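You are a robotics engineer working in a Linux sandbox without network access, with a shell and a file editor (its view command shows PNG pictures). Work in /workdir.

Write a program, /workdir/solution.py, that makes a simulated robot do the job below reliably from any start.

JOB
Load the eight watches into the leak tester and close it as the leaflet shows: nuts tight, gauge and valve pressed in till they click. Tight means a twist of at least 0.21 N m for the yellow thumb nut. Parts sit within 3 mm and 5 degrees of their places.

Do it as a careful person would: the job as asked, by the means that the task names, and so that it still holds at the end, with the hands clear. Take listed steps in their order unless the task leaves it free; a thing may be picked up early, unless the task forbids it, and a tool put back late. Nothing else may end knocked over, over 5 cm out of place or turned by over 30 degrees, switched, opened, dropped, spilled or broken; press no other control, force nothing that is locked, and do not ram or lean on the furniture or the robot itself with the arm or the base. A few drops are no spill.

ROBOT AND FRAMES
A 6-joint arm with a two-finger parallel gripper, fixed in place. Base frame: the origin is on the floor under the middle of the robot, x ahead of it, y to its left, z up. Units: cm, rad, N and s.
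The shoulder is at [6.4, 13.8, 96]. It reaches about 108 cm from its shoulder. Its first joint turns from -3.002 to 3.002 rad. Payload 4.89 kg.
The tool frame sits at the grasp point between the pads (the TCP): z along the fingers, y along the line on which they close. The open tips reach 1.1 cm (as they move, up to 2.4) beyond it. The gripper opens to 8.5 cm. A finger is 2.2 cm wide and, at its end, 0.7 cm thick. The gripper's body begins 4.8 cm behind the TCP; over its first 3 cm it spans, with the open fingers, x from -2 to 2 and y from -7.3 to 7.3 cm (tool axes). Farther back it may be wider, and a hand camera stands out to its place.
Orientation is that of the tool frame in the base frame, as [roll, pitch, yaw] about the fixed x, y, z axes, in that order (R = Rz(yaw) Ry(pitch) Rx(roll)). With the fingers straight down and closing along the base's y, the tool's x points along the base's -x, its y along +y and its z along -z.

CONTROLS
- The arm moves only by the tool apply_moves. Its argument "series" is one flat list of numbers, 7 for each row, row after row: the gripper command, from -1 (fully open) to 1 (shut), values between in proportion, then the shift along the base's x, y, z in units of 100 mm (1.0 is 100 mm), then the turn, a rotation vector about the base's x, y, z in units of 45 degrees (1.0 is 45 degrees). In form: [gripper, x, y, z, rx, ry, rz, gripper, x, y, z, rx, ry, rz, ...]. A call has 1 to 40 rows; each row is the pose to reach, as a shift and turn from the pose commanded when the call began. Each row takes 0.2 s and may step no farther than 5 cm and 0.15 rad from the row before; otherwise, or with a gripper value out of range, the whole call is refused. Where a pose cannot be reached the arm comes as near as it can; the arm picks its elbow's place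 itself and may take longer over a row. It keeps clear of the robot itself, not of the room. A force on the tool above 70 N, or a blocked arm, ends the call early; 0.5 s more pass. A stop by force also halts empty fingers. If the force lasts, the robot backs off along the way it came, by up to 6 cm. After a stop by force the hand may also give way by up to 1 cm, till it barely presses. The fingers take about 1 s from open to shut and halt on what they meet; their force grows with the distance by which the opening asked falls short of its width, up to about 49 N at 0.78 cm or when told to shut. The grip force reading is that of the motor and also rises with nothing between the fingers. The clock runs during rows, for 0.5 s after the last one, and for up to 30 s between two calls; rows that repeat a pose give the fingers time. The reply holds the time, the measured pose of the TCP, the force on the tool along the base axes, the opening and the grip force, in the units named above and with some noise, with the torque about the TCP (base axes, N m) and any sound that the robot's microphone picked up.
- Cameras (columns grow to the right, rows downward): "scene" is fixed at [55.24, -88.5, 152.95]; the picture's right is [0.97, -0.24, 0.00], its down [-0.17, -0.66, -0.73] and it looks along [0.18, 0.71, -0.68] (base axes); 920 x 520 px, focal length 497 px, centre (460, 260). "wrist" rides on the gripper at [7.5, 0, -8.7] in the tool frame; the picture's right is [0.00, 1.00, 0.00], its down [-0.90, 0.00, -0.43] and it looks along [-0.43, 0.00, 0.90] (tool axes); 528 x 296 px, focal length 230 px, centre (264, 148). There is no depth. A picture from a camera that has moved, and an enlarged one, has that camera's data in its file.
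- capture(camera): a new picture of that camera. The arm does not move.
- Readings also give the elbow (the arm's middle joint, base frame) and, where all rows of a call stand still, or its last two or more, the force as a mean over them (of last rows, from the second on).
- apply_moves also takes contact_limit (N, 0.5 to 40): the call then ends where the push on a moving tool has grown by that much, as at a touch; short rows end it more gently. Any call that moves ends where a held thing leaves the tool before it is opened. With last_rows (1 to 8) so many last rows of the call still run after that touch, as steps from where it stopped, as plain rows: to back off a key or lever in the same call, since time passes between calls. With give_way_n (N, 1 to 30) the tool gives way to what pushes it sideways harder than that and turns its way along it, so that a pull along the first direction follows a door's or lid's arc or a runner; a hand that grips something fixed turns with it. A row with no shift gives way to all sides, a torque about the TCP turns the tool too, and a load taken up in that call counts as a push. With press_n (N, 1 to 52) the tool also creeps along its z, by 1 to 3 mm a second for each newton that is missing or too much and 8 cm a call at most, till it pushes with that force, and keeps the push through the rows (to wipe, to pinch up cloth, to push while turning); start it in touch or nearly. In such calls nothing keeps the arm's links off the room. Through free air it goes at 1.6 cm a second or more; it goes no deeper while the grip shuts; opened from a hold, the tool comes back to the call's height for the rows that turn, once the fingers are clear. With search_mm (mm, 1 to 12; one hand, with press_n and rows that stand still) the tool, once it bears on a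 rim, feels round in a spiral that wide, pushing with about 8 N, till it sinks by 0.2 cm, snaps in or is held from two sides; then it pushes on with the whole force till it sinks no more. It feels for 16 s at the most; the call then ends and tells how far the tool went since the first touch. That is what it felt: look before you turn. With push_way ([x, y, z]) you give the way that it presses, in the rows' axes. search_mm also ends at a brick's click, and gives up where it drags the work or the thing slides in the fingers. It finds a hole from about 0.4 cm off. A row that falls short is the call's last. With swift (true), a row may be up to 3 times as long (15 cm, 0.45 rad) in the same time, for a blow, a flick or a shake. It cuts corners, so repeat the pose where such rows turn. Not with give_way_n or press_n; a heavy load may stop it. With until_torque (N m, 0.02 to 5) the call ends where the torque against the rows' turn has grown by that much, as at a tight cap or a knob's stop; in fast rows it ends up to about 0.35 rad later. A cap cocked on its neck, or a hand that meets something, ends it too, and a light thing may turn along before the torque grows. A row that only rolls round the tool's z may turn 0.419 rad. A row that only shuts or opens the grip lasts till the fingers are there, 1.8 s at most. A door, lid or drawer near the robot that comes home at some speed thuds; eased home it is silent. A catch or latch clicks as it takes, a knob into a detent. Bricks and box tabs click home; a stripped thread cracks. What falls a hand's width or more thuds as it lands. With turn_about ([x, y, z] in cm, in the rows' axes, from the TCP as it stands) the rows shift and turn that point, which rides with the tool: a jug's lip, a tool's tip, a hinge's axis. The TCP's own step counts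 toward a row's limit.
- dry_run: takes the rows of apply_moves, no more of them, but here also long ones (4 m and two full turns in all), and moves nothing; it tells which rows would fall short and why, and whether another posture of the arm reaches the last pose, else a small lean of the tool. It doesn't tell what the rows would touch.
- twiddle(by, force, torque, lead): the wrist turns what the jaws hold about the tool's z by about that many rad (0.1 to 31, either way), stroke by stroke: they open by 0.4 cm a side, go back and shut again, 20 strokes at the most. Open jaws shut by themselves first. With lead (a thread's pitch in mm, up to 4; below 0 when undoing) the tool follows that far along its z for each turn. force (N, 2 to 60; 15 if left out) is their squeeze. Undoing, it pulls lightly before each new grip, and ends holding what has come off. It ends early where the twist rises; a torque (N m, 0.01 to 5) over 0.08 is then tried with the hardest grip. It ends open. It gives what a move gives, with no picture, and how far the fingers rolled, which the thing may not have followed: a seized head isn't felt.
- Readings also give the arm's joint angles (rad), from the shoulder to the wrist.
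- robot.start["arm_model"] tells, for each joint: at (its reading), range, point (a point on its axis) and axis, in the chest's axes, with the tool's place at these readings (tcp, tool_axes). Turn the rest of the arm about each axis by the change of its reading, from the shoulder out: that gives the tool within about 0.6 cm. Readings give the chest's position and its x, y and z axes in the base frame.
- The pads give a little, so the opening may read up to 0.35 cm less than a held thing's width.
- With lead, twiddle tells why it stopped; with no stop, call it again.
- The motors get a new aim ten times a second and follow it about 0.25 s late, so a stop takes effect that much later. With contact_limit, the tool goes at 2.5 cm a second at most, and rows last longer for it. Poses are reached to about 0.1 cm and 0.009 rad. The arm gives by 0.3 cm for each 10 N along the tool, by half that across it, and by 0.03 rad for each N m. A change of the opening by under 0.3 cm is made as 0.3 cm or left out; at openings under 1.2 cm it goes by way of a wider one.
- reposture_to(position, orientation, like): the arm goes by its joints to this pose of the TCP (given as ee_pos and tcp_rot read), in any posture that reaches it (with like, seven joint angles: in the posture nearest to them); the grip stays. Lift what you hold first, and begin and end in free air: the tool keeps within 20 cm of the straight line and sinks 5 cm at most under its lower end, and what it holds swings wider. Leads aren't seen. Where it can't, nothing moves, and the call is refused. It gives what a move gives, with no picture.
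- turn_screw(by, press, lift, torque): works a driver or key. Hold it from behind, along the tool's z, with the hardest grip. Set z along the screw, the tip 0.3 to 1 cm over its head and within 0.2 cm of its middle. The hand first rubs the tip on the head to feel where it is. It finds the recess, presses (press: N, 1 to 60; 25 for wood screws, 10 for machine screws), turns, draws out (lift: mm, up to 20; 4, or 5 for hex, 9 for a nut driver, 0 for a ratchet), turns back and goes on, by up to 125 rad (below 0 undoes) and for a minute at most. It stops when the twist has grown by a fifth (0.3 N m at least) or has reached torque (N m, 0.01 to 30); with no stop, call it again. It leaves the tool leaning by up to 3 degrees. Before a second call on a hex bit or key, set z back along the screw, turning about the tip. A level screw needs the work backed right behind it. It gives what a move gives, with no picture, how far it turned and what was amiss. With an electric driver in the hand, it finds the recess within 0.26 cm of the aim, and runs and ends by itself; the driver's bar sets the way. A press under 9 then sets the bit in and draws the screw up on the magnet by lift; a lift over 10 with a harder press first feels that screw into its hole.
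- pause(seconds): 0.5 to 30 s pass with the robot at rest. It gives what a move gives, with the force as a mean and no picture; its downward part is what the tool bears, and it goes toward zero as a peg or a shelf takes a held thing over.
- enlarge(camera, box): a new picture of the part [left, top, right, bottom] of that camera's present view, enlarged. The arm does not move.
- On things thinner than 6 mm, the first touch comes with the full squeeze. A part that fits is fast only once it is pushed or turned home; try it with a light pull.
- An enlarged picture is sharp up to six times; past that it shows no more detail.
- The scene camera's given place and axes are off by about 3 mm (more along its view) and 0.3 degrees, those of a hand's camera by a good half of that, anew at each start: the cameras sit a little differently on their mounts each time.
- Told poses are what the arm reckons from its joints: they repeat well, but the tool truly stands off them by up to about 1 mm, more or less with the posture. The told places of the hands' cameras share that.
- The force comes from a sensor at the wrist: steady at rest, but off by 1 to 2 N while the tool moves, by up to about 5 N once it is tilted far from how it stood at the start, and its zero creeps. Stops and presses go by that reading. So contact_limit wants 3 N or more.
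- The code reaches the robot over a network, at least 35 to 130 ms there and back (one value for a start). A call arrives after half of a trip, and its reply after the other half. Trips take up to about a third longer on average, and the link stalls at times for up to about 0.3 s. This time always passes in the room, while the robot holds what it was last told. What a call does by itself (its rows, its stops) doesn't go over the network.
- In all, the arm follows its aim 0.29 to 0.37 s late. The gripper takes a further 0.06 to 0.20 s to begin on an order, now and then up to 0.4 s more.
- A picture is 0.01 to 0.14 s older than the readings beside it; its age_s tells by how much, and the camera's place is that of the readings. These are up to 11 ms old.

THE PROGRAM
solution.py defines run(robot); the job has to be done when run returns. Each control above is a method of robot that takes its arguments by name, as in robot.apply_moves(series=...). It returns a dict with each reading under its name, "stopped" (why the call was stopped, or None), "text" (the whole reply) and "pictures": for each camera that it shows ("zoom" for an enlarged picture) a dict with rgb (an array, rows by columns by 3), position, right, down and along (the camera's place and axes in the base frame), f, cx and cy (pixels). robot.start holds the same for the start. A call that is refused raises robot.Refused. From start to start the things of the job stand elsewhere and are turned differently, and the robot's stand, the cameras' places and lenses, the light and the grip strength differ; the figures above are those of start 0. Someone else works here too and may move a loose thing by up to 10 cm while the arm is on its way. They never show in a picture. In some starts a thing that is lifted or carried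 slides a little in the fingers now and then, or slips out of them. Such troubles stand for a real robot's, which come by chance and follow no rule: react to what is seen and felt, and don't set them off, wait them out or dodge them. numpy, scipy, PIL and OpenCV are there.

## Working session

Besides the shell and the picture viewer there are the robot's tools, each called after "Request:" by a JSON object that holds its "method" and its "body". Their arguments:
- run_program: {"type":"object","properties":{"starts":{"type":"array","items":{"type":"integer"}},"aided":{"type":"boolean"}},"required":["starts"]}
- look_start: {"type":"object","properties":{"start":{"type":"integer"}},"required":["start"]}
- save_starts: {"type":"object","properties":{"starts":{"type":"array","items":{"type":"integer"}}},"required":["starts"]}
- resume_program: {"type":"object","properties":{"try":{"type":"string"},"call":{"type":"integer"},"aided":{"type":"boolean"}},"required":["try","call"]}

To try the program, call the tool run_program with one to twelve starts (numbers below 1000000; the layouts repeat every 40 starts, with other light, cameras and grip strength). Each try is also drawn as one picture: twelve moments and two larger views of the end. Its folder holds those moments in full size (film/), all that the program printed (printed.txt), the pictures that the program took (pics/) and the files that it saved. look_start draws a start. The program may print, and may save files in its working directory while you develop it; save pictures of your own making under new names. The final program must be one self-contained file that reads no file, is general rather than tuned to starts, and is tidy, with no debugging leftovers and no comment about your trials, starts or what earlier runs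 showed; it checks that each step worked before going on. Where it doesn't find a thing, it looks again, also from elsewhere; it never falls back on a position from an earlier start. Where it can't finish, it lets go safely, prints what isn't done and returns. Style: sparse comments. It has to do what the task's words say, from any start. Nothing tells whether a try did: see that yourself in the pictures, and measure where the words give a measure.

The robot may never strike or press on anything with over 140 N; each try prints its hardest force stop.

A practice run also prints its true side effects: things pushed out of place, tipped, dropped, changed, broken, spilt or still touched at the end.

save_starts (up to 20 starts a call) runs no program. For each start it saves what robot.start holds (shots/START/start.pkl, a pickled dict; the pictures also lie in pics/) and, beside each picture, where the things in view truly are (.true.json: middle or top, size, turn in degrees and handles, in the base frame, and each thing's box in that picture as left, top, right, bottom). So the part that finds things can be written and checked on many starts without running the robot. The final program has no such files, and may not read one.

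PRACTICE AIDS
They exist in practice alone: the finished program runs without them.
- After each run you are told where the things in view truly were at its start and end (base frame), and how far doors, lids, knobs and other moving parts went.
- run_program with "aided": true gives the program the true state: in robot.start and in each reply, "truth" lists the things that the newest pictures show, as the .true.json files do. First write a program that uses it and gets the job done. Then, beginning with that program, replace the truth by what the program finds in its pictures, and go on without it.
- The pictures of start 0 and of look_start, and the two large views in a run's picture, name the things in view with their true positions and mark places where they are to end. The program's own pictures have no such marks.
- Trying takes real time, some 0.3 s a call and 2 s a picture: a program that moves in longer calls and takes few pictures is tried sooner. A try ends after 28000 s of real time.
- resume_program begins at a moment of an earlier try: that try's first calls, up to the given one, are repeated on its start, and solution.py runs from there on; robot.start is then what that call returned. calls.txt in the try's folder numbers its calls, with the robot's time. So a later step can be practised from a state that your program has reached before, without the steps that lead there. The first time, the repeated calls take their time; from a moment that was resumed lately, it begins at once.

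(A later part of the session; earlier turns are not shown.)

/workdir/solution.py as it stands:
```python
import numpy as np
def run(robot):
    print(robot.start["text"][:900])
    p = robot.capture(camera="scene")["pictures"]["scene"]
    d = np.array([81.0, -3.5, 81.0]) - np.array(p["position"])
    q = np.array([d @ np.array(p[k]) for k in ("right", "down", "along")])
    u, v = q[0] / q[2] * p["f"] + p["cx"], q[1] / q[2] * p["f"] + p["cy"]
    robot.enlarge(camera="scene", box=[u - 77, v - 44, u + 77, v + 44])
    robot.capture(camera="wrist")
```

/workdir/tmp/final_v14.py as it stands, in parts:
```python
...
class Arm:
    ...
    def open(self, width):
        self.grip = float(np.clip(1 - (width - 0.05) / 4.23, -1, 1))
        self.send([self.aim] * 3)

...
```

```bash
cd /workdir && cp tmp/final_v14.py solution.py
python3 - <<'E'
import glob,re,collections,numpy as np
D=collections.defaultdict(list)
for f in glob.glob('runs/05[034]_*/log.txt')+glob.glob('runs/044_*/log.txt'):
    kind=None
    for l in open(f):
        if l.startswith('plan'):
            kind=l.split()[1]+(' final' if ' final ' in l else ' relay')
        if l.startswith('lowered'):
            m=re.findall(r'-?\d+\.\d+',l)
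            D[kind].append([float(v) for v in m])
for k,v in sorted(D.items()):
    v=np.array(v)
    print(k,len(v),'z pct',np.percentile(v[:,2],[0,2,10,50,90,98,100]).round(2),'fz',np.percentile(v[:,-1],[0,50,100]))
E
grep -B4 -A3 "^lowered" runs/054_start481/log.txt | sed -n 10,60p | cut -c1-220
```

```text
barrel[71.43 final 1 z pct [0.05 0.05 0.05 0.05 0.05 0.05 0.05] fz [-1.5 -1.5 -1.5]
barrel[74.60 final 2 z pct [0.01 0.01 0.01 0.02 0.04 0.04 0.04] fz [-2.2  -2.05 -1.9 ]
barrel[74.69 final 1 z pct [0. 0. 0. 0. 0. 0. 0.] fz [-1.2 -1.2 -1.2]
barrel[74.85 final 7 z pct [0.01 0.01 0.02 0.03 0.05 0.06 0.06] fz [-2.  -1.7  0.3]
barrel[74.90 final 2 z pct [0.12 0.12 0.12 0.12 0.13 0.13 0.13] fz [-1.7 -1.2 -0.7]
barrel[74.94 final 1 z pct [0. 0. 0. 0. 0. 0. 0.] fz [-1.5 -1.5 -1.5]
barrel[75.07 final 4 z pct [0.04 0.04 0.04 0.06 0.08 0.08 0.08] fz [-0.9 -0.8 -0.4]
barrel[75.22 final 1 z pct [0.07 0.07 0.07 0.07 0.07 0.07 0.07] fz [-1. -1. -1.]
barrel[75.36 final 1 z pct [0.06 0.06 0.06 0.06 0.06 0.06 0.06] fz [-1.7 -1.7 -1.7]
barrel[75.86 final 2 z pct [0.05 0.05 0.05 0.06 0.06 0.06 0.06] fz [-1.7 -1.6 -1.5]
barrel[76.01 final 1 z pct [0.08 0.08 0.08 0.08 0.08 0.08 0.08] fz [-1.9 -1.9 -1.9]
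barrel[77.05 final 1 z pct [0.05 0.05 0.05 0.05 0.05 0.05 0.05] fz [-2.5 -2.5 -2.5]
barrel[78.00 final 1 z pct [0.01 0.01 0.01 0.01 0.01 0.01 0.01] fz [-1.1 -1.1 -1.1]
barrel[78.12 final 2 z pct [0.   0.01 0.03 0.14 0.25 0.27 0.28] fz [-0.8  0.   0.8]
barrel[78.19 final 1 z pct [0.01 0.01 0.01 0.01 0.01 0.01 0.01] fz [-1.2 -1.2 -1.2]
barrel[78.40 final 2 z pct [0.04 0.04 0.04 0.04 0.05 0.05 0.05] fz [-2.4 -1.6 -0.8]
barrel[78.52 final 1 z pct [0.01 0.01 0.01 0.01 0.01 0.01 0.01] fz [-0.1 -0.1 -0.1]
barrel[78.53 final 2 z pct [0.06 0.07 0.09 0.22 0.34 0.36 0.37] fz [-2.1 -2.  -1.9]
barrel[80.98 final 1 z pct [0.05 0.05 0.05 0.05 0.05 0.05 0.05] fz [-1.7 -1.7 -1.7]
barrel[81.12 final 3 z pct [0.03 0.03 0.03 0.04 0.06 0.06 0.06] fz [-1.4 -0.4  0.2]
barrel[81.13 final 1 z pct [0.03 0.03 0.03 0.03 0.03 0.03 0.03] fz [-2.4 -2.4 -2.4]
barrel[82.76 final 2 z pct [0.09 0.09 0.09 0.1  0.1  0.1  0.1 ] fz [-0.7  -0.65 -0.6 ]
barrel[82.78 final 1 z pct [0.04 0.04 0.04 0.04 0.04 0.04 0.04] fz [-1.2 -1.2 -1.2]
barrel[82.87 final 2 z pct [0.04 0.04 0.04 0.05 0.06 0.06 0.06] fz [-1.8  -1.75 -1.7 ]
barrel[82.95 final 1 z pct [0.03 0.03 0.03 0.03 0.03 0.03 0.03] fz [-1.7 -1.7 -1.7]
barrel[83.58 final 1 z pct [0.03 0.03 0.03 0.03 0.03 0.03 0.03] fz [-0.7 -0.7 -0.7]
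barrel[83.67 final 4 z pct [0.03 0.03 0.03 0.04 0.05 0.05 0.05] fz [-2.7 -2.6 -1.9]
barrel[83.81 final 1 z pct [0.05 0.05 0.05 0.05 0.05 0.05 0.05] fz [-1.7 -1.7 -1.7]
barrel[86.62 final 3 z pct [0.03 0.03 0.03 0.03 0.05 0.05 0.05] fz [-1.2 -1.2 -1.1]
barrel[87.04 final 3 z pct [-0.02 -0.02 -0.02  0.    0.02  0.02  0.02] fz [-1.5  0.9  1. ]
barrel[87.30 final 1 z pct [0.03 0.03 0.03 0.03 0.03 0.03 0.03] fz [0.1 0.1 0.1]
barrel[88.21 final 3 z pct [-0.01 -0.01 -0.    0.02  0.02  0.02  0.02] fz [-2.8 -1.7 -0.3]
barrel[88.29 final 4 z pct [0.03 0.03 0.03 0.04 0.05 0.05 0.05] fz [-1.7 -1.6 -1.4]
barrel[89.31 final 1 z pct [0.03 0.03 0.03 0.03 0.03 0.03 0.03] fz [1.5 1.5 1.5]
barrel[89.39 final 1 z pct [0.05 0.05 0.05 0.05 0.05 0.05 0.05] fz [-1.1 -1.1 -1.1]
barrel[89.94 final 6 z pct [0.03 0.03 0.03 0.04 0.05 0.06 0.06] fz [-1.9 -1.4  0.7]
barrel[90.72 final 2 z pct [0.09 0.09 0.09 0.09 0.09 0.09 0.09] fz [-1.9  -1.75 -1.6 ]
barrel[91.19 final 3 z pct [0.01 0.01 0.01 0.01 0.03 0.03 0.03] fz [-1.8 -1.8 -1.6]
barrel[91.29 final 4 z pct [0.03 0.03 0.03 0.04 0.05 0.05 0.05] fz [-1.5  -1.05  0.9 ]
barrel[91.34 final 1 z pct [0.06 0.06 0.06 0.06 0.06 0.06 0.06] fz [-0.1 -0.1 -0.1]
barrel[93.97 final 3 z pct [0.02 0.02 0.02 0.03 0.05 0.05 0.05] fz [-2.3 -1.8 -1.2]
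barrel[94.71 final 1 z pct [-0.01 -0.01 -0.01 -0.01 -0.01 -0.01 -0.01] fz [-1.1 -1.1 -1.1]
barrel[95.25 final 2 z pct [0.05 0.05 0.05 0.05 0.05 0.05 0.05] fz [-1.8  -1.35 -0.9 ]
barrel[97.78 final 2 z pct [0.02 0.02 0.02 0.04 0.05 0.05 0.05] fz [-0.6  -0.55 -0.5 ]
barrel[98.23 final 1 z pct [0.02 0.02 0.02 0.02 0.02 0.02 0.02] fz [-1.7 -1.7 -1.7]
barrel[98.34 final 2 z pct [0.04 0.04 0.04 0.04 0.05 0.05 0.05] fz [-1.5  -1.35 -1.2 ]
barrel[98.43 final 1 z pct [0.03 0.03 0.03 0.03 0.03 0.03 0.03] fz [0.3 0.3 0.3]
disc[51.42 final 1 z pct [0.04 0.04 0.04 0.04 0.04 0.04 0.04] fz [1.2 1.2 1.2]
disc[51.86 final 1 z pct [-0.02 -0.02 -0.02 -0.02 -0.02 -0.02 -0.02] fz [1.2 1.2 1.2]
disc[52.58 final 1 z pct [0.01 0.01 0.01 0.01 0.01 0.01 0.01] fz [0.5 0.5 0.5]
disc[52.59 final 1 z pct [0.03 0.03 0.03 0.03 0.03 0.03 0.03] fz [0.1 0.1 0.1]
disc[53.00 final 1 z pct [-0.03 -0.03 -0.03 -0.03 -0.03 -0.03 -0.03] fz [1.3 1.3 1.3]
disc[53.06 final 1 z pct [0.01 0.01 0.01 0.01 0.01 0.01 0.01] fz [-0.3 -0.3 -0.3]
disc[53.11 final 1 z pct [0.02 0.02 0.02 0.02 0.02 0.02 0.02] fz [0.5 0.5 0.5]
disc[54.57 final 1 z pct [0.03 0.03 0.03 0.03 0.03 0.03 0.03] fz [0.6 0.6 0.6]
disc[54.85 final 1 z pct [0.05 0.05 0.05 0.05 0.05 0.05 0.05] fz [1.7 1.7 1.7]
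disc[54.96 final 1 z pct [0.05 0.05 0.05 0.05 0.05 0.05 0.05] fz [1.2 1.2 1.2]
disc[56.04 final 1 z pct [-0.04 -0.04 -0.04 -0.04 -0.04 -0.04 -0.04] fz [0.8 0.8 0.8]
disc[56.06 final 1 z pct [-0.01 -0.01 -0.01 -0.01 -0.01 -0.01 -0.01] fz [-0.1 -0.1 -0.1]
disc[57.23 final 1 z pct [0.01 0.01 0.01 0.01 0.01 0.01 0.01] fz [1.4 1.4 1.4]
disc[57.24 final 1 z pct [0.03 0.03 0.03 0.03 0.03 0.03 0.03] fz [0.2 0.2 0.2]
disc[57.27 final 1 z pct [0.07 0.07 0.07 0.07 0.07 0.07 0.07] fz [0.9 0.9 0.9]
disc[57.70 final 1 z pct [0.01 0.01 0.01 0.01 0.01 0.01 0.01] fz [0.3 0.3 0.3]
disc[57.85 final 1 z pct [0.02 0.02 0.02 0.02 0.02 0.02 0.02] fz [0.7 0.7 0.7]
disc[57.88 final 1 z pct [-0.03 -0.03 -0.03 -0.03 -0.03 -0.03 -0.03] fz [1.1 1.1 1.1]
disc[58.33 final 1 z pct [0.04 0.04 0.04 0.04 0.04 0.04 0.04] fz [0.4 0.4 0.4]
disc[58.44 final 1 z pct [0.05 0.05 0.05 0.05 0.05 0.05 0.05] fz [1.5 1.5 1.5]
disc[58.76 final 1 z pct [-0.01 -0.01 -0.01 -0.01 -0.01 -0.01 -0.01] fz [0.3 0.3 0.3]
disc[58.90 final 1 z pct [0.03 0.03 0.03 0.03 0.03 0.03 0.03] fz [2.2 2.2 2.2]
disc[58.95 final 1 z pct [0.02 0.02 0.02 0.02 0.02 0.02 0.02] fz [0. 0. 0.]
disc[59.58 final 1 z pct [0.01 0.01 0.01 0.01 0.01 0.01 0.01] fz [-0.1 -0.1 -0.1]
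disc[59.59 final 1 z pct [0.03 0.03 0.03 0.03 0.03 0.03 0.03] fz [1. 1. 1.]
disc[59.67 final 1 z pct [0. 0. 0. 0. 0. 0. 0.] fz [0.6 0.6 0.6]
disc[60.36 final 1 z pct [0.04 0.04 0.04 0.04 0.04 0.04 0.04] fz [0.9 0.9 0.9]
disc[60.41 final 1 z pct [-0.01 -0.01 -0.01 -0.01 -0.01 -0.01 -0.01] fz [0. 0. 0.]
disc[60.46 final 2 z pct [0.02 0.02 0.02 0.02 0.03 0.03 0.03] fz [0.2  0.65 1.1 ]
disc[60.56 final 1 z pct [0.04 0.04 0.04 0.04 0.04 0.04 0.04] fz [1.1 1.1 1.1]
disc[60.60 final 1 z pct [0.03 0.03 0.03 0.03 0.03 0.03 0.03] fz [0. 0. 0.]
disc[60.63 final 1 z pct [0.03 0.03 0.03 0.03 0.03 0.03 0.03] fz [1.2 1.2 1.2]
disc[60.70 final 1 z pct [0.02 0.02 0.02 0.02 0.02 0.02 0.02] fz [0.6 0.6 0.6]
disc[60.71 final 1 z pct [0.03 0.03 0.03 0.03 0.03 0.03 0.03] fz [0.5 0.5 0.5]
disc[60.75 final 1 z pct [0.01 0.01 0.01 0.01 0.01 0.01 0.01] fz [0.5 0.5 0.5]
disc[60.81 final 1 z pct [0.02 0.02 0.02 0.02 0.02 0.02 0.02] fz [0.9 0.9 0.9]
disc[60.88 final 1 z pct [0.07 0.07 0.07 0.07 0.07 0.07 0.07] fz [0.4 0.4 0.4]
disc[60.89 final 1 z pct [0.03 0.03 0.03 0.03 0.03 0.03 0.03] fz [1.5 1.5 1.5]
disc[60.90 final 1 z pct [0.03 0.03 0.03 0.03 0.03 0.03 0.03] fz [1.2 1.2 1.2]
disc[60.94 final 1 z pct [0.05 0.05 0.05 0.05 0.05 0.05 0.05] fz [0.6 0.6 0.6]
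disc[60.97 final 1 z pct [0.05 0.05 0.05 0.05 0.05 0.05 0.05] fz [1.6 1.6 1.6]
disc[60.99 final 1 z pct [0.04 0.04 0.04 0.04 0.04 0.04 0.04] fz [0.7 0.7 0.7]
disc[61.45 final 1 z pct [0.04 0.04 0.04 0.04 0.04 0.04 0.04] fz [0.9 0.9 0.9]
disc[61.55 final 1 z pct [0.03 0.03 0.03 0.03 0.03 0.03 0.03] fz [1.1 1.1 1.1]
disc[61.59 final 1 z pct [0.02 0.02 0.02 0.02 0.02 0.02 0.02] fz [1.1 1.1 1.1]
disc[62.02 final 1 z pct [0.03 0.03 0.03 0.03 0.03 0.03 0.03] fz [1.5 1.5 1.5]
disc[62.10 final 1 z pct [0.01 0.01 0.01 0.01 0.01 0.01 0.01] fz [1.5 1.5 1.5]
disc[62.64 final 1 z pct [0.02 0.02 0.02 0.02 0.02 0.02 0.02] fz [0. 0. 0.]
disc[62.68 final 1 z pct [0.06 0.06 0.06 0.06 0.06 0.06 0.06] fz [0.8 0.8 0.8]
disc[62.71 final 1 z pct [0.02 0.02 0.02 0.02 0.02 0.02 0.02] fz [1.5 1.5 1.5]
disc[62.79 final 1 z pct [-0.01 -0.01 -0.01 -0.01 -0.01 -0.01 -0.01] fz [0.7 0.7 0.7]
disc[62.85 final 1 z pct [0. 0. 0. 0. 0. 0. 0.] fz [-0.4 -0.4 -0.4]
disc[62.99 final 1 z pct [0.05 0.05 0.05 0.05 0.05 0.05 0.05] fz [0.6 0.6 0.6]
disc[63.32 final 1 z pct [-0. -0. -0. -0. -0. -0. -0.] fz [0.1 0.1 0.1]
disc[63.40 final 1 z pct [0.03 0.03 0.03 0.03 0.03 0.03 0.03] fz [0.7 0.7 0.7]
disc[63.42 final 1 z pct [0.05 0.05 0.05 0.05 0.05 0.05 0.05] fz [1.3 1.3 1.3]
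disc[63.58 final 1 z pct [0.04 0.04 0.04 0.04 0.04 0.04 0.04] fz [0.5 0.5 0.5]
disc[64.40 final 1 z pct [-0. -0. -0. -0. -0. -0. -0.] fz [0.5 0.5 0.5]
disc[64.56 final 1 z pct [0.03 0.03 0.03 0.03 0.03 0.03 0.03] fz [2.2 2.2 2.2]
disc[65.09 final 1 z pct [0.02 0.02 0.02 0.02 0.02 0.02 0.02] fz [0.6 0.6 0.6]
disc[65.30 final 1 z pct [0.02 0.02 0.02 0.02 0.02 0.02 0.02] fz [0.7 0.7 0.7]
disc[65.38 final 1 z pct [0.01 0.01 0.01 0.01 0.01 0.01 0.01] fz [0.5 0.5 0.5]
disc[65.59 final 1 z pct [0.05 0.05 0.05 0.05 0.05 0.05 0.05] fz [0. 0. 0.]
disc[66.18 final 1 z pct [0.02 0.02 0.02 0.02 0.02 0.02 0.02] fz [1.2 1.2 1.2]
disc[66.35 final 1 z pct [0.03 0.03 0.03 0.03 0.03 0.03 0.03] fz [0.7 0.7 0.7]
disc[66.66 final 1 z pct [0.02 0.02 0.02 0.02 0.02 0.02 0.02] fz [0.6 0.6 0.6]
disc[67.35 final 1 z pct [0.03 0.03 0.03 0.03 0.03 0.03 0.03] fz [0.6 0.6 0.6]
disc[67.38 final 1 z pct [0.03 0.03 0.03 0.03 0.03 0.03 0.03] fz [2. 2. 2.]
disc[67.55 final 1 z pct [-0.01 -0.01 -0.01 -0.01 -0.01 -0.01 -0.01] fz [1. 1. 1.]
disc[68.26 final 1 z pct [0.08 0.08 0.08 0.08 0.08 0.08 0.08] fz [1. 1. 1.]
disc[68.32 final 1 z pct [0.01 0.01 0.01 0.01 0.01 0.01 0.01] fz [0.7 0.7 0.7]
disc[68.40 final 1 z pct [0.03 0.03 0.03 0.03 0.03 0.03 0.03] fz [0.8 0.8 0.8]
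disc[68.44 final 1 z pct [0.05 0.05 0.05 0.05 0.05 0.05 0.05] fz [1. 1. 1.]
disc[68.87 final 1 z pct [0.07 0.07 0.07 0.07 0.07 0.07 0.07] fz [3.1 3.1 3.1]
disc[69.37 final 1 z pct [0. 0. 0. 0. 0. 0. 0.] fz [0.5 0.5 0.5]
disc[70.01 final 1 z pct [0.05 0.05 0.05 0.05 0.05 0.05 0.05] fz [1.3 1.3 1.3]
disc[70.44 final 1 z pct [0.02 0.02 0.02 0.02 0.02 0.02 0.02] fz [0.1 0.1 0.1]
disc[70.63 final 1 z pct [0.06 0.06 0.06 0.06 0.06 0.06 0.06] fz [0.8 0.8 0.8]
disc[70.65 final 1 z pct [0.03 0.03 0.03 0.03 0.03 0.03 0.03] fz [-0.2 -0.2 -0.2]
disc[71.11 final 2 z pct [0.03 0.03 0.03 0.04 0.04 0.04 0.04] fz [0.5  0.75 1.  ]
disc[72.30 final 1 z pct [0.05 0.05 0.05 0.05 0.05 0.05 0.05] fz [1.2 1.2 1.2]
disc[72.45 final 1 z pct [0.04 0.04 0.04 0.04 0.04 0.04 0.04] fz [0.9 0.9 0.9]
disc[72.49 final 1 z pct [0.02 0.02 0.02 0.02 0.02 0.02 0.02] fz [0.7 0.7 0.7]
disc[72.53 final 1 z pct [0. 0. 0. 0. 0. 0. 0.] fz [-0.3 -0.3 -0.3]
disc[72.57 final 1 z pct [0.05 0.05 0.05 0.05 0.05 0.05 0.05] fz [0.5 0.5 0.5]
disc[72.58 final 1 z pct [0.04 0.04 0.04 0.04 0.04 0.04 0.04] fz [0.2 0.2 0.2]
disc[72.64 final 1 z pct [0.02 0.02 0.02 0.02 0.02 0.02 0.02] fz [0.7 0.7 0.7]
disc[72.83 final 1 z pct [0.02 0.02 0.02 0.02 0.02 0.02 0.02] fz [0.6 0.6 0.6]
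disc[73.06 final 1 z pct [0.04 0.04 0.04 0.04 0.04 0.04 0.04] fz [0.8 0.8 0.8]
disc[73.12 final 1 z pct [0.01 0.01 0.01 0.01 0.01 0.01 0.01] fz [1.9 1.9 1.9]
disc[73.31 final 1 z pct [0.03 0.03 0.03 0.03 0.03 0.03 0.03] fz [0.7 0.7 0.7]
disc[73.48 final 1 z pct [0.01 0.01 0.01 0.01 0.01 0.01 0.01] fz [0.8 0.8 0.8]
disc[73.73 final 1 z pct [0.04 0.04 0.04 0.04 0.04 0.04 0.04] fz [0.1 0.1 0.1]
disc[76.66 final 1 z pct [0.02 0.02 0.02 0.02 0.02 0.02 0.02] fz [-0.4 -0.4 -0.4]
gauge[32.61 final 1 z pct [0.19 0.19 0.19 0.19 0.19 0.19 0.19] fz [0.5 0.5 0.5]
gauge[32.80 final 1 z pct [0.17 0.17 0.17 0.17 0.17 0.17 0.17] fz [0.2 0.2 0.2]
gauge[36.15 relay 1 z pct [0.02 0.02 0.02 0.02 0.02 0.02 0.02] fz [0.9 0.9 0.9]
gauge[47.14 final 1 z pct [0.1 0.1 0.1 0.1 0.1 0.1 0.1] fz [0.3 0.3 0.3]
gauge[47.24 final 2 z pct [0.12 0.12 0.12 0.12 0.12 0.12 0.12] fz [0.6  0.65 0.7 ]
gauge[47.27 final 1 z pct [0.17 0.17 0.17 0.17 0.17 0.17 0.17] fz [1.1 1.1 1.1]
gauge[47.32 final 1 z pct [0.15 0.15 0.15 0.15 0.15 0.15 0.15] fz [1.6 1.6 1.6]
gauge[48.97 final 1 z pct [0.1 0.1 0.1 0.1 0.1 0.1 0.1] fz [1.7 1.7 1.7]
gauge[49.03 final 1 z pct [0.13 0.13 0.13 0.13 0.13 0.13 0.13] fz [1.2 1.2 1.2]
gauge[50.43 final 1 z pct [0.12 0.12 0.12 0.12 0.12 0.12 0.12] fz [0.8 0.8 0.8]
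gauge[50.96 final 1 z pct [0.08 0.08 0.08 0.08 0.08 0.08 0.08] fz [2.6 2.6 2.6]
gauge[53.47 final 1 z pct [0.06 0.06 0.06 0.06 0.06 0.06 0.06] fz [1.9 1.9 1.9]
gauge[54.78 final 1 z pct [0.07 0.07 0.07 0.07 0.07 0.07 0.07] fz [0. 0. 0.]
gauge[54.95 final 2 z pct [0.1 0.1 0.1 0.1 0.1 0.1 0.1] fz [-0.8 -0.3  0.2]
gauge[54.99 final 1 z pct [0.21 0.21 0.21 0.21 0.21 0.21 0.21] fz [1.5 1.5 1.5]
gauge[55.01 final 1 z pct [0.11 0.11 0.11 0.11 0.11 0.11 0.11] fz [1.4 1.4 1.4]
gauge[57.19 final 1 z pct [0.14 0.14 0.14 0.14 0.14 0.14 0.14] fz [0. 0. 0.]
gauge[57.41 final 1 z pct [0.13 0.13 0.13 0.13 0.13 0.13 0.13] fz [0.7 0.7 0.7]
gauge[57.79 final 1 z pct [0.12 0.12 0.12 0.12 0.12 0.12 0.12] fz [1.2 1.2 1.2]
gauge[58.42 final 1 z pct [1. 1. 1. 1. 1. 1. 1.] fz [-3.9 -3.9 -3.9]
gauge[58.87 relay 1 z pct [-0.01 -0.01 -0.01 -0.01 -0.01 -0.01 -0.01] fz [3. 3. 3.]
gauge[59.56 final 1 z pct [0.09 0.09 0.09 0.09 0.09 0.09 0.09] fz [1.6 1.6 1.6]
gauge[59.63 final 1 z pct [0.11 0.11 0.11 0.11 0.11 0.11 0.11] fz [0.4 0.4 0.4]
gauge[59.70 final 1 z pct [0.12 0.12 0.12 0.12 0.12 0.12 0.12] fz [1.6 1.6 1.6]
gauge[60.81 final 1 z pct [0.12 0.12 0.12 0.12 0.12 0.12 0.12] fz [2.8 2.8 2.8]
gauge[61.10 final 1 z pct [0.12 0.12 0.12 0.12 0.12 0.12 0.12] fz [0.9 0.9 0.9]
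gauge[61.31 final 1 z pct [0.13 0.13 0.13 0.13 0.13 0.13 0.13] fz [1.4 1.4 1.4]
gauge[61.81 relay 1 z pct [0.03 0.03 0.03 0.03 0.03 0.03 0.03] fz [2.2 2.2 2.2]
gauge[61.96 final 1 z pct [0.15 0.15 0.15 0.15 0.15 0.15 0.15] fz [1.8 1.8 1.8]
gauge[62.84 final 1 z pct [0.11 0.11 0.11 0.11 0.11 0.11 0.11] fz [1.2 1.2 1.2]
gauge[62.94 final 1 z pct [0.16 0.16 0.16 0.16 0.16 0.16 0.16] fz [0.3 0.3 0.3]
gauge[63.34 final 1 z pct [0.14 0.14 0.14 0.14 0.14 0.14 0.14] fz [2.2 2.2 2.2]
gauge[64.09 final 1 z pct [0.13 0.13 0.13 0.13 0.13 0.13 0.13] fz [1. 1. 1.]
gauge[65.04 final 1 z pct [0.13 0.13 0.13 0.13 0.13 0.13 0.13] fz [-0.2 -0.2 -0.2]
gauge[65.08 final 1 z pct [0.14 0.14 0.14 0.14 0.14 0.14 0.14] fz [1.5 1.5 1.5]
gauge[66.67 final 1 z pct [0.15 0.15 0.15 0.15 0.15 0.15 0.15] fz [1.9 1.9 1.9]
gauge[67.26 relay 1 z pct [0. 0. 0. 0. 0. 0. 0.] fz [2.7 2.7 2.7]
gauge[68.17 final 1 z pct [0.15 0.15 0.15 0.15 0.15 0.15 0.15] fz [2.2 2.2 2.2]
gauge[68.19 final 1 z pct [0.18 0.18 0.18 0.18 0.18 0.18 0.18] fz [2.1 2.1 2.1]
gauge[68.26 relay 1 z pct [-0.05 -0.05 -0.05 -0.05 -0.05 -0.05 -0.05] fz [2.3 2.3 2.3]
gauge[69.63 final 1 z pct [0.14 0.14 0.14 0.14 0.14 0.14 0.14] fz [0.7 0.7 0.7]
gauge[70.90 final 1 z pct [1.11 1.11 1.11 1.11 1.11 1.11 1.11] fz [4. 4. 4.]
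gauge[75.15 final 1 z pct [0.19 0.19 0.19 0.19 0.19 0.19 0.19] fz [1. 1. 1.]
gauge[79.98 final 1 z pct [0.12 0.12 0.12 0.12 0.12 0.12 0.12] fz [0.4 0.4 0.4]
gauge[80.10 final 1 z pct [0.11 0.11 0.11 0.11 0.11 0.11 0.11] fz [0.1 0.1 0.1]
gauge[81.29 final 1 z pct [0.13 0.13 0.13 0.13 0.13 0.13 0.13] fz [0.9 0.9 0.9]
< truncated lines 188-860 >
...5 final 1 z pct [0.01 0.01 0.01 0.01 0.01 0.01 0.01] fz [1.5 1.5 1.5]
watch[67.22 final 1 z pct [0.21 0.21 0.21 0.21 0.21 0.21 0.21] fz [0.3 0.3 0.3]
watch[67.34 final 1 z pct [0.15 0.15 0.15 0.15 0.15 0.15 0.15] fz [1. 1. 1.]
watch[67.46 final 1 z pct [0.14 0.14 0.14 0.14 0.14 0.14 0.14] fz [1.1 1.1 1.1]
watch[67.47 final 1 z pct [-0.07 -0.07 -0.07 -0.07 -0.07 -0.07 -0.07] fz [2. 2. 2.]
watch[67.48 final 1 z pct [-0.11 -0.11 -0.11 -0.11 -0.11 -0.11 -0.11] fz [1.2 1.2 1.2]
watch[67.59 final 1 z pct [0.07 0.07 0.07 0.07 0.07 0.07 0.07] fz [0.5 0.5 0.5]
watch[67.67 final 1 z pct [0.16 0.16 0.16 0.16 0.16 0.16 0.16] fz [0.6 0.6 0.6]
watch[68.00 final 8 z pct [-0.07 -0.06 -0.03  0.04  0.09  0.1   0.1 ] fz [0.1  0.95 2.4 ]
watch[68.03 final 1 z pct [-0.01 -0.01 -0.01 -0.01 -0.01 -0.01 -0.01] fz [1.3 1.3 1.3]
watch[68.11 final 1 z pct [0.18 0.18 0.18 0.18 0.18 0.18 0.18] fz [1.2 1.2 1.2]
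watch[68.14 final 1 z pct [0.05 0.05 0.05 0.05 0.05 0.05 0.05] fz [0.9 0.9 0.9]
watch[68.26 final 1 z pct [0.15 0.15 0.15 0.15 0.15 0.15 0.15] fz [1.1 1.1 1.1]
watch[68.35 final 1 z pct [0.07 0.07 0.07 0.07 0.07 0.07 0.07] fz [2.3 2.3 2.3]
watch[68.38 final 1 z pct [0.03 0.03 0.03 0.03 0.03 0.03 0.03] fz [0.3 0.3 0.3]
watch[68.40 final 1 z pct [0.05 0.05 0.05 0.05 0.05 0.05 0.05] fz [1.1 1.1 1.1]
watch[68.41 final 1 z pct [0.17 0.17 0.17 0.17 0.17 0.17 0.17] fz [-0.3 -0.3 -0.3]
watch[68.42 final 1 z pct [-0.07 -0.07 -0.07 -0.07 -0.07 -0.07 -0.07] fz [0.8 0.8 0.8]
watch[68.48 final 1 z pct [-0. -0. -0. -0. -0. -0. -0.] fz [1.5 1.5 1.5]
watch[68.56 final 1 z pct [-0.01 -0.01 -0.01 -0.01 -0.01 -0.01 -0.01] fz [0.7 0.7 0.7]
watch[68.82 final 1 z pct [0.04 0.04 0.04 0.04 0.04 0.04 0.04] fz [2.9 2.9 2.9]
watch[68.84 final 1 z pct [0.21 0.21 0.21 0.21 0.21 0.21 0.21] fz [-0.2 -0.2 -0.2]
watch[68.87 final 1 z pct [0.11 0.11 0.11 0.11 0.11 0.11 0.11] fz [1.2 1.2 1.2]
watch[69.11 final 1 z pct [0.12 0.12 0.12 0.12 0.12 0.12 0.12] fz [0.8 0.8 0.8]
watch[69.34 final 1 z pct [-0.05 -0.05 -0.05 -0.05 -0.05 -0.05 -0.05] fz [1.3 1.3 1.3]
watch[69.38 final 1 z pct [0.15 0.15 0.15 0.15 0.15 0.15 0.15] fz [0.1 0.1 0.1]
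watch[69.41 final 1 z pct [0.17 0.17 0.17 0.17 0.17 0.17 0.17] fz [0.9 0.9 0.9]
watch[69.42 final 1 z pct [0.12 0.12 0.12 0.12 0.12 0.12 0.12] fz [1.4 1.4 1.4]
watch[69.44 final 1 z pct [-0.01 -0.01 -0.01 -0.01 -0.01 -0.01 -0.01] fz [0.9 0.9 0.9]
watch[69.49 final 1 z pct [0.03 0.03 0.03 0.03 0.03 0.03 0.03] fz [1.2 1.2 1.2]
watch[69.69 final 1 z pct [0.19 0.19 0.19 0.19 0.19 0.19 0.19] fz [0.9 0.9 0.9]
watch[69.77 final 1 z pct [0.21 0.21 0.21 0.21 0.21 0.21 0.21] fz [0.9 0.9 0.9]
watch[69.85 final 1 z pct [0.13 0.13 0.13 0.13 0.13 0.13 0.13] fz [0.9 0.9 0.9]
watch[70.00 final 5 z pct [-0.03 -0.03 -0.01  0.04  0.06  0.07  0.07] fz [1.2 1.7 2.2]
watch[70.02 final 1 z pct [0.15 0.15 0.15 0.15 0.15 0.15 0.15] fz [1.7 1.7 1.7]
watch[70.04 final 1 z pct [0.16 0.16 0.16 0.16 0.16 0.16 0.16] fz [1.6 1.6 1.6]
watch[70.13 final 1 z pct [-0.06 -0.06 -0.06 -0.06 -0.06 -0.06 -0.06] fz [1.3 1.3 1.3]
watch[70.15 final 1 z pct [0.01 0.01 0.01 0.01 0.01 0.01 0.01] fz [1.8 1.8 1.8]
watch[70.19 final 1 z pct [-0.11 -0.11 -0.11 -0.11 -0.11 -0.11 -0.11] fz [1.3 1.3 1.3]
watch[70.23 final 1 z pct [-0.02 -0.02 -0.02 -0.02 -0.02 -0.02 -0.02] fz [2.2 2.2 2.2]
watch[70.30 final 1 z pct [0.21 0.21 0.21 0.21 0.21 0.21 0.21] fz [0.7 0.7 0.7]
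watch[70.34 final 1 z pct [0.23 0.23 0.23 0.23 0.23 0.23 0.23] fz [0.9 0.9 0.9]
watch[70.36 final 1 z pct [0.18 0.18 0.18 0.18 0.18 0.18 0.18] fz [1. 1. 1.]
watch[70.70 final 1 z pct [0.11 0.11 0.11 0.11 0.11 0.11 0.11] fz [1.3 1.3 1.3]
watch[70.96 final 1 z pct [0.15 0.15 0.15 0.15 0.15 0.15 0.15] fz [1. 1. 1.]
watch[71.34 final 1 z pct [0.03 0.03 0.03 0.03 0.03 0.03 0.03] fz [3. 3. 3.]
watch[71.48 final 1 z pct [-0. -0. -0. -0. -0. -0. -0.] fz [0.8 0.8 0.8]
watch[71.50 final 1 z pct [0.2 0.2 0.2 0.2 0.2 0.2 0.2] fz [0.7 0.7 0.7]
watch[71.54 final 1 z pct [0.14 0.14 0.14 0.14 0.14 0.14 0.14] fz [0.4 0.4 0.4]
watch[71.56 final 1 z pct [0.11 0.11 0.11 0.11 0.11 0.11 0.11] fz [1.7 1.7 1.7]
watch[71.60 final 1 z pct [0.17 0.17 0.17 0.17 0.17 0.17 0.17] fz [1.1 1.1 1.1]
watch[71.62 final 1 z pct [0.2 0.2 0.2 0.2 0.2 0.2 0.2] fz [1.1 1.1 1.1]
watch[71.65 relay 1 z pct [-0. -0. -0. -0. -0. -0. -0.] fz [2.2 2.2 2.2]
watch[71.76 final 1 z pct [0.18 0.18 0.18 0.18 0.18 0.18 0.18] fz [0.4 0.4 0.4]
watch[71.86 final 1 z pct [0.11 0.11 0.11 0.11 0.11 0.11 0.11] fz [1. 1. 1.]
watch[71.89 final 1 z pct [0.21 0.21 0.21 0.21 0.21 0.21 0.21] fz [0. 0. 0.]
watch[71.90 final 1 z pct [0.18 0.18 0.18 0.18 0.18 0.18 0.18] fz [1.8 1.8 1.8]
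watch[71.91 final 1 z pct [-0.01 -0.01 -0.01 -0.01 -0.01 -0.01 -0.01] fz [0.8 0.8 0.8]
watch[72.00 final 4 z pct [0.01 0.01 0.02 0.06 0.08 0.08 0.08] fz [1.   1.75 2.1 ]
watch[72.06 final 1 z pct [0.07 0.07 0.07 0.07 0.07 0.07 0.07] fz [2. 2. 2.]
watch[72.23 final 1 z pct [0.11 0.11 0.11 0.11 0.11 0.11 0.11] fz [0.6 0.6 0.6]
watch[72.84 final 1 z pct [0.02 0.02 0.02 0.02 0.02 0.02 0.02] fz [1.3 1.3 1.3]
watch[72.86 final 1 z pct [0.04 0.04 0.04 0.04 0.04 0.04 0.04] fz [0.5 0.5 0.5]
watch[72.87 final 1 z pct [0.12 0.12 0.12 0.12 0.12 0.12 0.12] fz [1.3 1.3 1.3]
watch[73.01 final 1 z pct [0.17 0.17 0.17 0.17 0.17 0.17 0.17] fz [0.8 0.8 0.8]
watch[73.13 final 1 z pct [0.11 0.11 0.11 0.11 0.11 0.11 0.11] fz [0.7 0.7 0.7]
watch[73.24 final 1 z pct [0.12 0.12 0.12 0.12 0.12 0.12 0.12] fz [0.8 0.8 0.8]
watch[73.31 final 1 z pct [-0.01 -0.01 -0.01 -0.01 -0.01 -0.01 -0.01] fz [0.7 0.7 0.7]
watch[73.44 final 1 z pct [0.21 0.21 0.21 0.21 0.21 0.21 0.21] fz [0.1 0.1 0.1]
watch[74.00 final 5 z pct [-0.03 -0.03 -0.02  0.05  0.07  0.08  0.08] fz [0.6 1.  2.7]
watch[74.28 relay 1 z pct [0.01 0.01 0.01 0.01 0.01 0.01 0.01] fz [1.2 1.2 1.2]
watch[74.35 relay 1 z pct [-0.02 -0.02 -0.02 -0.02 -0.02 -0.02 -0.02] fz [0.8 0.8 0.8]
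watch[74.38 final 1 z pct [-0.01 -0.01 -0.01 -0.01 -0.01 -0.01 -0.01] fz [1.6 1.6 1.6]
watch[74.40 relay 1 z pct [0.02 0.02 0.02 0.02 0.02 0.02 0.02] fz [0.8 0.8 0.8]
watch[74.46 relay 1 z pct [0. 0. 0. 0. 0. 0. 0.] fz [0.1 0.1 0.1]
watch[74.48 final 1 z pct [0.18 0.18 0.18 0.18 0.18 0.18 0.18] fz [0.8 0.8 0.8]
watch[74.96 final 1 z pct [-0.06 -0.06 -0.06 -0.06 -0.06 -0.06 -0.06] fz [1.6 1.6 1.6]
watch[75.26 final 1 z pct [0.11 0.11 0.11 0.11 0.11 0.11 0.11] fz [0.9 0.9 0.9]
watch[75.50 relay 1 z pct [-0. -0. -0. -0. -0. -0. -0.] fz [0.2 0.2 0.2]
watch[75.67 final 1 z pct [0.15 0.15 0.15 0.15 0.15 0.15 0.15] fz [0.2 0.2 0.2]
watch[75.71 relay 1 z pct [0.01 0.01 0.01 0.01 0.01 0.01 0.01] fz [-0.2 -0.2 -0.2]
watch[75.85 final 1 z pct [-0.01 -0.01 -0.01 -0.01 -0.01 -0.01 -0.01] fz [1. 1. 1.]
watch[75.90 relay 1 z pct [-0.03 -0.03 -0.03 -0.03 -0.03 -0.03 -0.03] fz [-0.1 -0.1 -0.1]
watch[75.92 relay 1 z pct [-0.2 -0.2 -0.2 -0.2 -0.2 -0.2 -0.2] fz [2.9 2.9 2.9]
watch[76.00 final 1 z pct [0. 0. 0. 0. 0. 0. 0.] fz [1.5 1.5 1.5]
watch[76.02 relay 1 z pct [0.03 0.03 0.03 0.03 0.03 0.03 0.03] fz [0. 0. 0.]
watch[76.13 final 1 z pct [0.14 0.14 0.14 0.14 0.14 0.14 0.14] fz [1.7 1.7 1.7]
watch[76.81 final 1 z pct [0.16 0.16 0.16 0.16 0.16 0.16 0.16] fz [0.4 0.4 0.4]
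watch[76.97 relay 1 z pct [0.05 0.05 0.05 0.05 0.05 0.05 0.05] fz [2.5 2.5 2.5]
watch[77.08 relay 1 z pct [0.09 0.09 0.09 0.09 0.09 0.09 0.09] fz [-0.4 -0.4 -0.4]
watch[77.14 final 1 z pct [0.1 0.1 0.1 0.1 0.1 0.1 0.1] fz [1.1 1.1 1.1]
watch[77.27 final 1 z pct [0.18 0.18 0.18 0.18 0.18 0.18 0.18] fz [0.9 0.9 0.9]
watch[77.32 final 1 z pct [-0. -0. -0. -0. -0. -0. -0.] fz [1.9 1.9 1.9]
watch[77.37 final 1 z pct [0.23 0.23 0.23 0.23 0.23 0.23 0.23] fz [0.9 0.9 0.9]
watch[77.42 final 1 z pct [0.18 0.18 0.18 0.18 0.18 0.18 0.18] fz [1.4 1.4 1.4]
watch[77.49 final 1 z pct [0.2 0.2 0.2 0.2 0.2 0.2 0.2] fz [0.5 0.5 0.5]
watch[77.55 final 1 z pct [0.05 0.05 0.05 0.05 0.05 0.05 0.05] fz [1.3 1.3 1.3]
watch[77.62 relay 1 z pct [0.03 0.03 0.03 0.03 0.03 0.03 0.03] fz [0.6 0.6 0.6]
watch[77.65 relay 1 z pct [0.06 0.06 0.06 0.06 0.06 0.06 0.06] fz [0.8 0.8 0.8]
watch[77.68 final 1 z pct [0.11 0.11 0.11 0.11 0.11 0.11 0.11] fz [0.5 0.5 0.5]
watch[77.82 final 1 z pct [0.13 0.13 0.13 0.13 0.13 0.13 0.13] fz [0.3 0.3 0.3]
watch[78.00 final 1 z pct [-0.08 -0.08 -0.08 -0.08 -0.08 -0.08 -0.08] fz [2.6 2.6 2.6]
watch[78.31 relay 1 z pct [0.01 0.01 0.01 0.01 0.01 0.01 0.01] fz [-0.2 -0.2 -0.2]
watch[78.33 relay 1 z pct [0.17 0.17 0.17 0.17 0.17 0.17 0.17] fz [1.9 1.9 1.9]
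watch[78.44 final 1 z pct [0.13 0.13 0.13 0.13 0.13 0.13 0.13] fz [1.6 1.6 1.6]
watch[78.44 relay 1 z pct [0.01 0.01 0.01 0.01 0.01 0.01 0.01] fz [0. 0. 0.]
watch[78.75 relay 1 z pct [-0.01 -0.01 -0.01 -0.01 -0.01 -0.01 -0.01] fz [1.8 1.8 1.8]
watch[78.86 relay 1 z pct [-0.49 -0.49 -0.49 -0.49 -0.49 -0.49 -0.49] fz [0.7 0.7 0.7]
watch[79.18 relay 1 z pct [0.02 0.02 0.02 0.02 0.02 0.02 0.02] fz [2.2 2.2 2.2]
watch[79.46 final 1 z pct [0.15 0.15 0.15 0.15 0.15 0.15 0.15] fz [0.9 0.9 0.9]
watch[79.81 relay 1 z pct [-0.02 -0.02 -0.02 -0.02 -0.02 -0.02 -0.02] fz [1.3 1.3 1.3]
watch[80.68 final 1 z pct [0.23 0.23 0.23 0.23 0.23 0.23 0.23] fz [1.9 1.9 1.9]
watch[80.70 final 1 z pct [0.18 0.18 0.18 0.18 0.18 0.18 0.18] fz [1.5 1.5 1.5]
watch[80.78 final 1 z pct [-0.03 -0.03 -0.03 -0.03 -0.03 -0.03 -0.03] fz [1.1 1.1 1.1]
watch[81.34 final 1 z pct [0.04 0.04 0.04 0.04 0.04 0.04 0.04] fz [1.5 1.5 1.5]
watch[81.43 final 1 z pct [0.06 0.06 0.06 0.06 0.06 0.06 0.06] fz [2.1 2.1 2.1]
watch[82.54 relay 1 z pct [0.01 0.01 0.01 0.01 0.01 0.01 0.01] fz [0.7 0.7 0.7]
watch[82.86 relay 1 z pct [-0.01 -0.01 -0.01 -0.01 -0.01 -0.01 -0.01] fz [0.6 0.6 0.6]
watch[84.07 final 1 z pct [0.21 0.21 0.21 0.21 0.21 0.21 0.21] fz [2.2 2.2 2.2]
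watch[84.44 relay 1 z pct [-0.01 -0.01 -0.01 -0.01 -0.01 -0.01 -0.01] fz [1. 1. 1.]
watch[84.78 final 1 z pct [0.18 0.18 0.18 0.18 0.18 0.18 0.18] fz [1.5 1.5 1.5]
watch[85.05 final 1 z pct [0.02 0.02 0.02 0.02 0.02 0.02 0.02] fz [0.9 0.9 0.9]
watch[86.00 final 1 z pct [0.01 0.01 0.01 0.01 0.01 0.01 0.01] fz [1.7 1.7 1.7]
watch[86.44 relay 1 z pct [0.01 0.01 0.01 0.01 0.01 0.01 0.01] fz [1.5 1.5 1.5]
watch[86.91 relay 1 z pct [-0.04 -0.04 -0.04 -0.04 -0.04 -0.04 -0.04] fz [2.4 2.4 2.4]
watch[86.92 relay 1 z pct [0.01 0.01 0.01 0.01 0.01 0.01 0.01] fz [0.6 0.6 0.6]
watch[87.34 relay 1 z pct [0.02 0.02 0.02 0.02 0.02 0.02 0.02] fz [-0.9 -0.9 -0.9]
watch[88.77 final 1 z pct [0.22 0.22 0.22 0.22 0.22 0.22 0.22] fz [1.1 1.1 1.1]
watch[95.43 relay 1 z pct [0.04 0.04 0.04 0.04 0.04 0.04 0.04] fz [1.3 1.3 1.3]
  move 33 {} [ 86.04 -13.47  86.29] [86.01, -13.47, 86.26] [0.2, 0.5, -0.9] 2.4 None 
in hand disc[86.00 -13.50 83.05 y0.0 t0.2] s0.87 c1.00 n201 same 0.87 of 0.92 change [-0.00 0.00 -0.00 y-0.1 t0.1] 
  move 2 {'contact_limit': 6.0} [ 86.04 -13.47  85.89] [86.03, -13.45, 85.87] [0.4, 0.3, -0.7] 2.4 None 
  move 17 {'contact_limit': 6.0} [ 86.04 -13.47  79.39] [86.0, -13.46, 80.02] [0.2, 0.5, -0.2] 2.4 stopped in row 17: the force on the tool changed by as much as was ask 
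lowered [-0.03 0.02 0.03 y-0.0 t0.2] [0.2, 0.5, -0.2]
  move 3 {} [ 86.04 -13.47  80.02] [86.0, -13.46, 80.02] [0.2, 0.5, -0.1] 3.16 None 
  move 5 {} [ 86.04 -13.47  89.7 ] [86.05, -13.45, 89.66] [0.4, 0.6, -0.4] 3.16 None 
placed disc[86.04 -13.48 76.78 y-0.1 t0.2] s0.96 c1.00 n244 [0.01 0.03 0.00 y-0.1 t0.2]
--
  move 37 {} [86.09 -9.58 81.81] [86.1, -9.64, 81.83] [0.4, 0.7, -0.1] 3.88 None 
in hand watch[86.06 -9.64 79.38 y89.9 t0.1] s0.97 c1.00 n91 same 1.00 of 0.99 change [-0.00 -0.00 -0.01 y0.0 t0.1] 
  move 4 {'contact_limit': 6.0} [86.09 -9.58 80.51] [86.08, -9.62, 80.46] [0.2, 0.3, 0.0] 3.88 None 
  move 4 {'contact_limit': 6.0} [86.09 -9.58 79.01] [86.07, -9.59, 79.79] [0.0, 0.6, 0.9] 3.88 stopped in row 4: the force on the tool changed by as much as was aske 
lowered [-0.00 0.02 0.18 y0.2 t0.2] [0.0, 0.6, 0.9]
  move 3 {} [86.09 -9.59 79.79] [86.08, -9.58, 79.78] [0.3, 0.6, -0.2] 4.68 None 
  move 5 {} [86.09 -9.59 89.71] [86.04, -9.57, 89.71] [0.0, 0.7, -0.4] 4.68 None 
placed watch[86.05 -9.58 77.16 y89.9 t0.4] s1.00 c0.97 n100 [0.00 -0.01 -0.01 y-0.0 t0.3]
--
  move 30 {} [ 86.08 -17.38  81.8 ] [86.12, -17.29, 81.81] [0.0, 0.2, -0.3] 3.88 None 
in hand watch[86.06 -17.30 79.38 y-90.3 t0.5] s0.96 c1.00 n92 same 0.96 of 0.99 change [-0.00 0.00 -0.00 y-0.1 t0.1] 
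  move 4 {'contact_limit': 6.0} [ 86.08 -17.38  80.5 ] [86.09, -17.38, 80.5] [0.2, 0.6, -0.4] 3.88 None 
  move 4 {'contact_limit': 6.0} [ 86.08 -17.38  79.  ] [86.11, -17.37, 79.8] [-0.2, 0.0, 0.5] 3.88 stopped in row 4: the force on the tool changed by as much as was aske 
lowered [-0.00 0.02 0.20 y-0.1 t0.3] [-0.2, 0.0, 0.5]
  move 3 {} [ 86.08 -17.38  79.8 ] [86.11, -17.37, 79.8] [-0.1, 0.4, -0.1] 4.68 None 
  move 5 {} [ 86.08 -17.38  89.7 ] [86.05, -17.35, 89.66] [0.3, 0.7, -0.7] 4.68 None 
placed watch[86.09 -17.39 77.14 y-89.9 t0.2] s0.92 c0.88 n100 [0.01 0.05 -0.04 y0.1 t0.1]
--
  move 37 {} [ 89.88 -13.44  81.81] [89.89, -13.4, 81.77] [0.2, 0.0, -0.3] 3.88 None 
in hand watch[89.96 -13.46 79.33 y0.1 t0.4] s0.90 c1.00 n91 same 0.91 of 1.00 change [0.00 0.00 -0.01 y0.1 t0.1] 
  move 4 {'contact_limit': 6.0} [ 89.88 -13.44  80.51] [89.89, -13.39, 80.47] [-0.1, 0.4, 0.0] 3.88 None 
  move 4 {'contact_limit': 6.0} [ 89.88 -13.44  79.01] [89.88, -13.46, 79.79] [-0.1, 0.3, 0.2] 3.88 stopped in row 4: the force on the tool changed by as much as was aske 
lowered [0.00 -0.03 0.18 y0.2 t0.1] [-0.1, 0.3, 0.2]
  move 3 {} [ 89.88 -13.43  79.79] [89.88, -13.45, 79.79] [0.0, 0.4, -0.1] 4.68 None 
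  move 5 {} [ 89.88 -13.43  89.71] [89.88, -13.43, 89.71] [-0.1, 0.2, -0.5] 4.68 None 
placed watch[89.88 -13.47 77.22 y-0.2 t2.5] s0.98 c1.00 n100 [-0.06 0.01 0.04 y-0.1 t2.5]
--
  move 25 {} [ 82.11 -13.52  81.83] [82.15, -13.54, 81.75] [0.2, 0.3, -0.2] 3.88 None 
in hand watch[82.14 -13.48 79.24 y179.4 t0.7] s0.96 c1.00 n92 same 0.93 of 0.99 change [0.04 -0.01 -0.06 y-0.4 t0.4] 
  move 4 {'contact_limit': 6.0} [ 82.11 -13.52  80.53] [82.15, -13.55, 80.54] [0.2, 0.1, -0.6] 3.88 None 
  move 4 {'contact_limit': 6.0} [ 82.11 -13.52  79.03] [82.13, -13.54, 79.8] [0.4, 0.0, -0.3] 3.88 stopped in row 4: the force on the tool changed by as much as was aske 
lowered [-0.02 0.01 0.17 y-0.1 t0.2] [0.4, 0.0, -0.3]
  move 3 {} [ 82.11 -13.53  79.8 ] [82.13, -13.54, 79.8] [0.3, 0.2, -0.1] 4.68 None 
  move 5 {} [ 82.11 -13.53  89.71] [82.13, -13.55, 89.69] [0.3, 0.3, -0.8] 4.68 None 
placed watch[82.21 -13.54 77.14 y-180.0 t0.3] s0.99 c1.00 n100 [-0.07 0.06 -0.04 y0.1 t0.3]
--
  move 18 {} [ 86.04 -13.46  85.71] [86.05, -13.48, 85.68] [0.0, 0.4, -0.4] 2.24 None 
in hand spacer[86.04 -13.52 83.06 y15.0 t0.2] s0.97 c1.00 n63 same 0.95 of 0.97 change [0.00 0.00 -0.00 y0.0 t0.2] 
  move 2 {'contact_limit': 6.0} [ 86.04 -13.46  85.31] [86.06, -13.49, 85.34] [0.0, 0.2, -0.3] 2.24 None 
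  move 13 {'contact_limit': 6.0} [ 86.04 -13.46  80.41] [86.02, -13.46, 81.0] [0.1, 0.5, 0.6] 2.24 stopped in row 13: the force on the tool changed by as much as was ask 
lowered [-0.01 0.00 -0.01 y-0.1 t0.1] [0.1, 0.5, 0.6]
  move 3 {} [ 86.04 -13.46  81.  ] [86.02, -13.46, 81.0] [0.3, 0.5, 0.0] 2.96 None 
```

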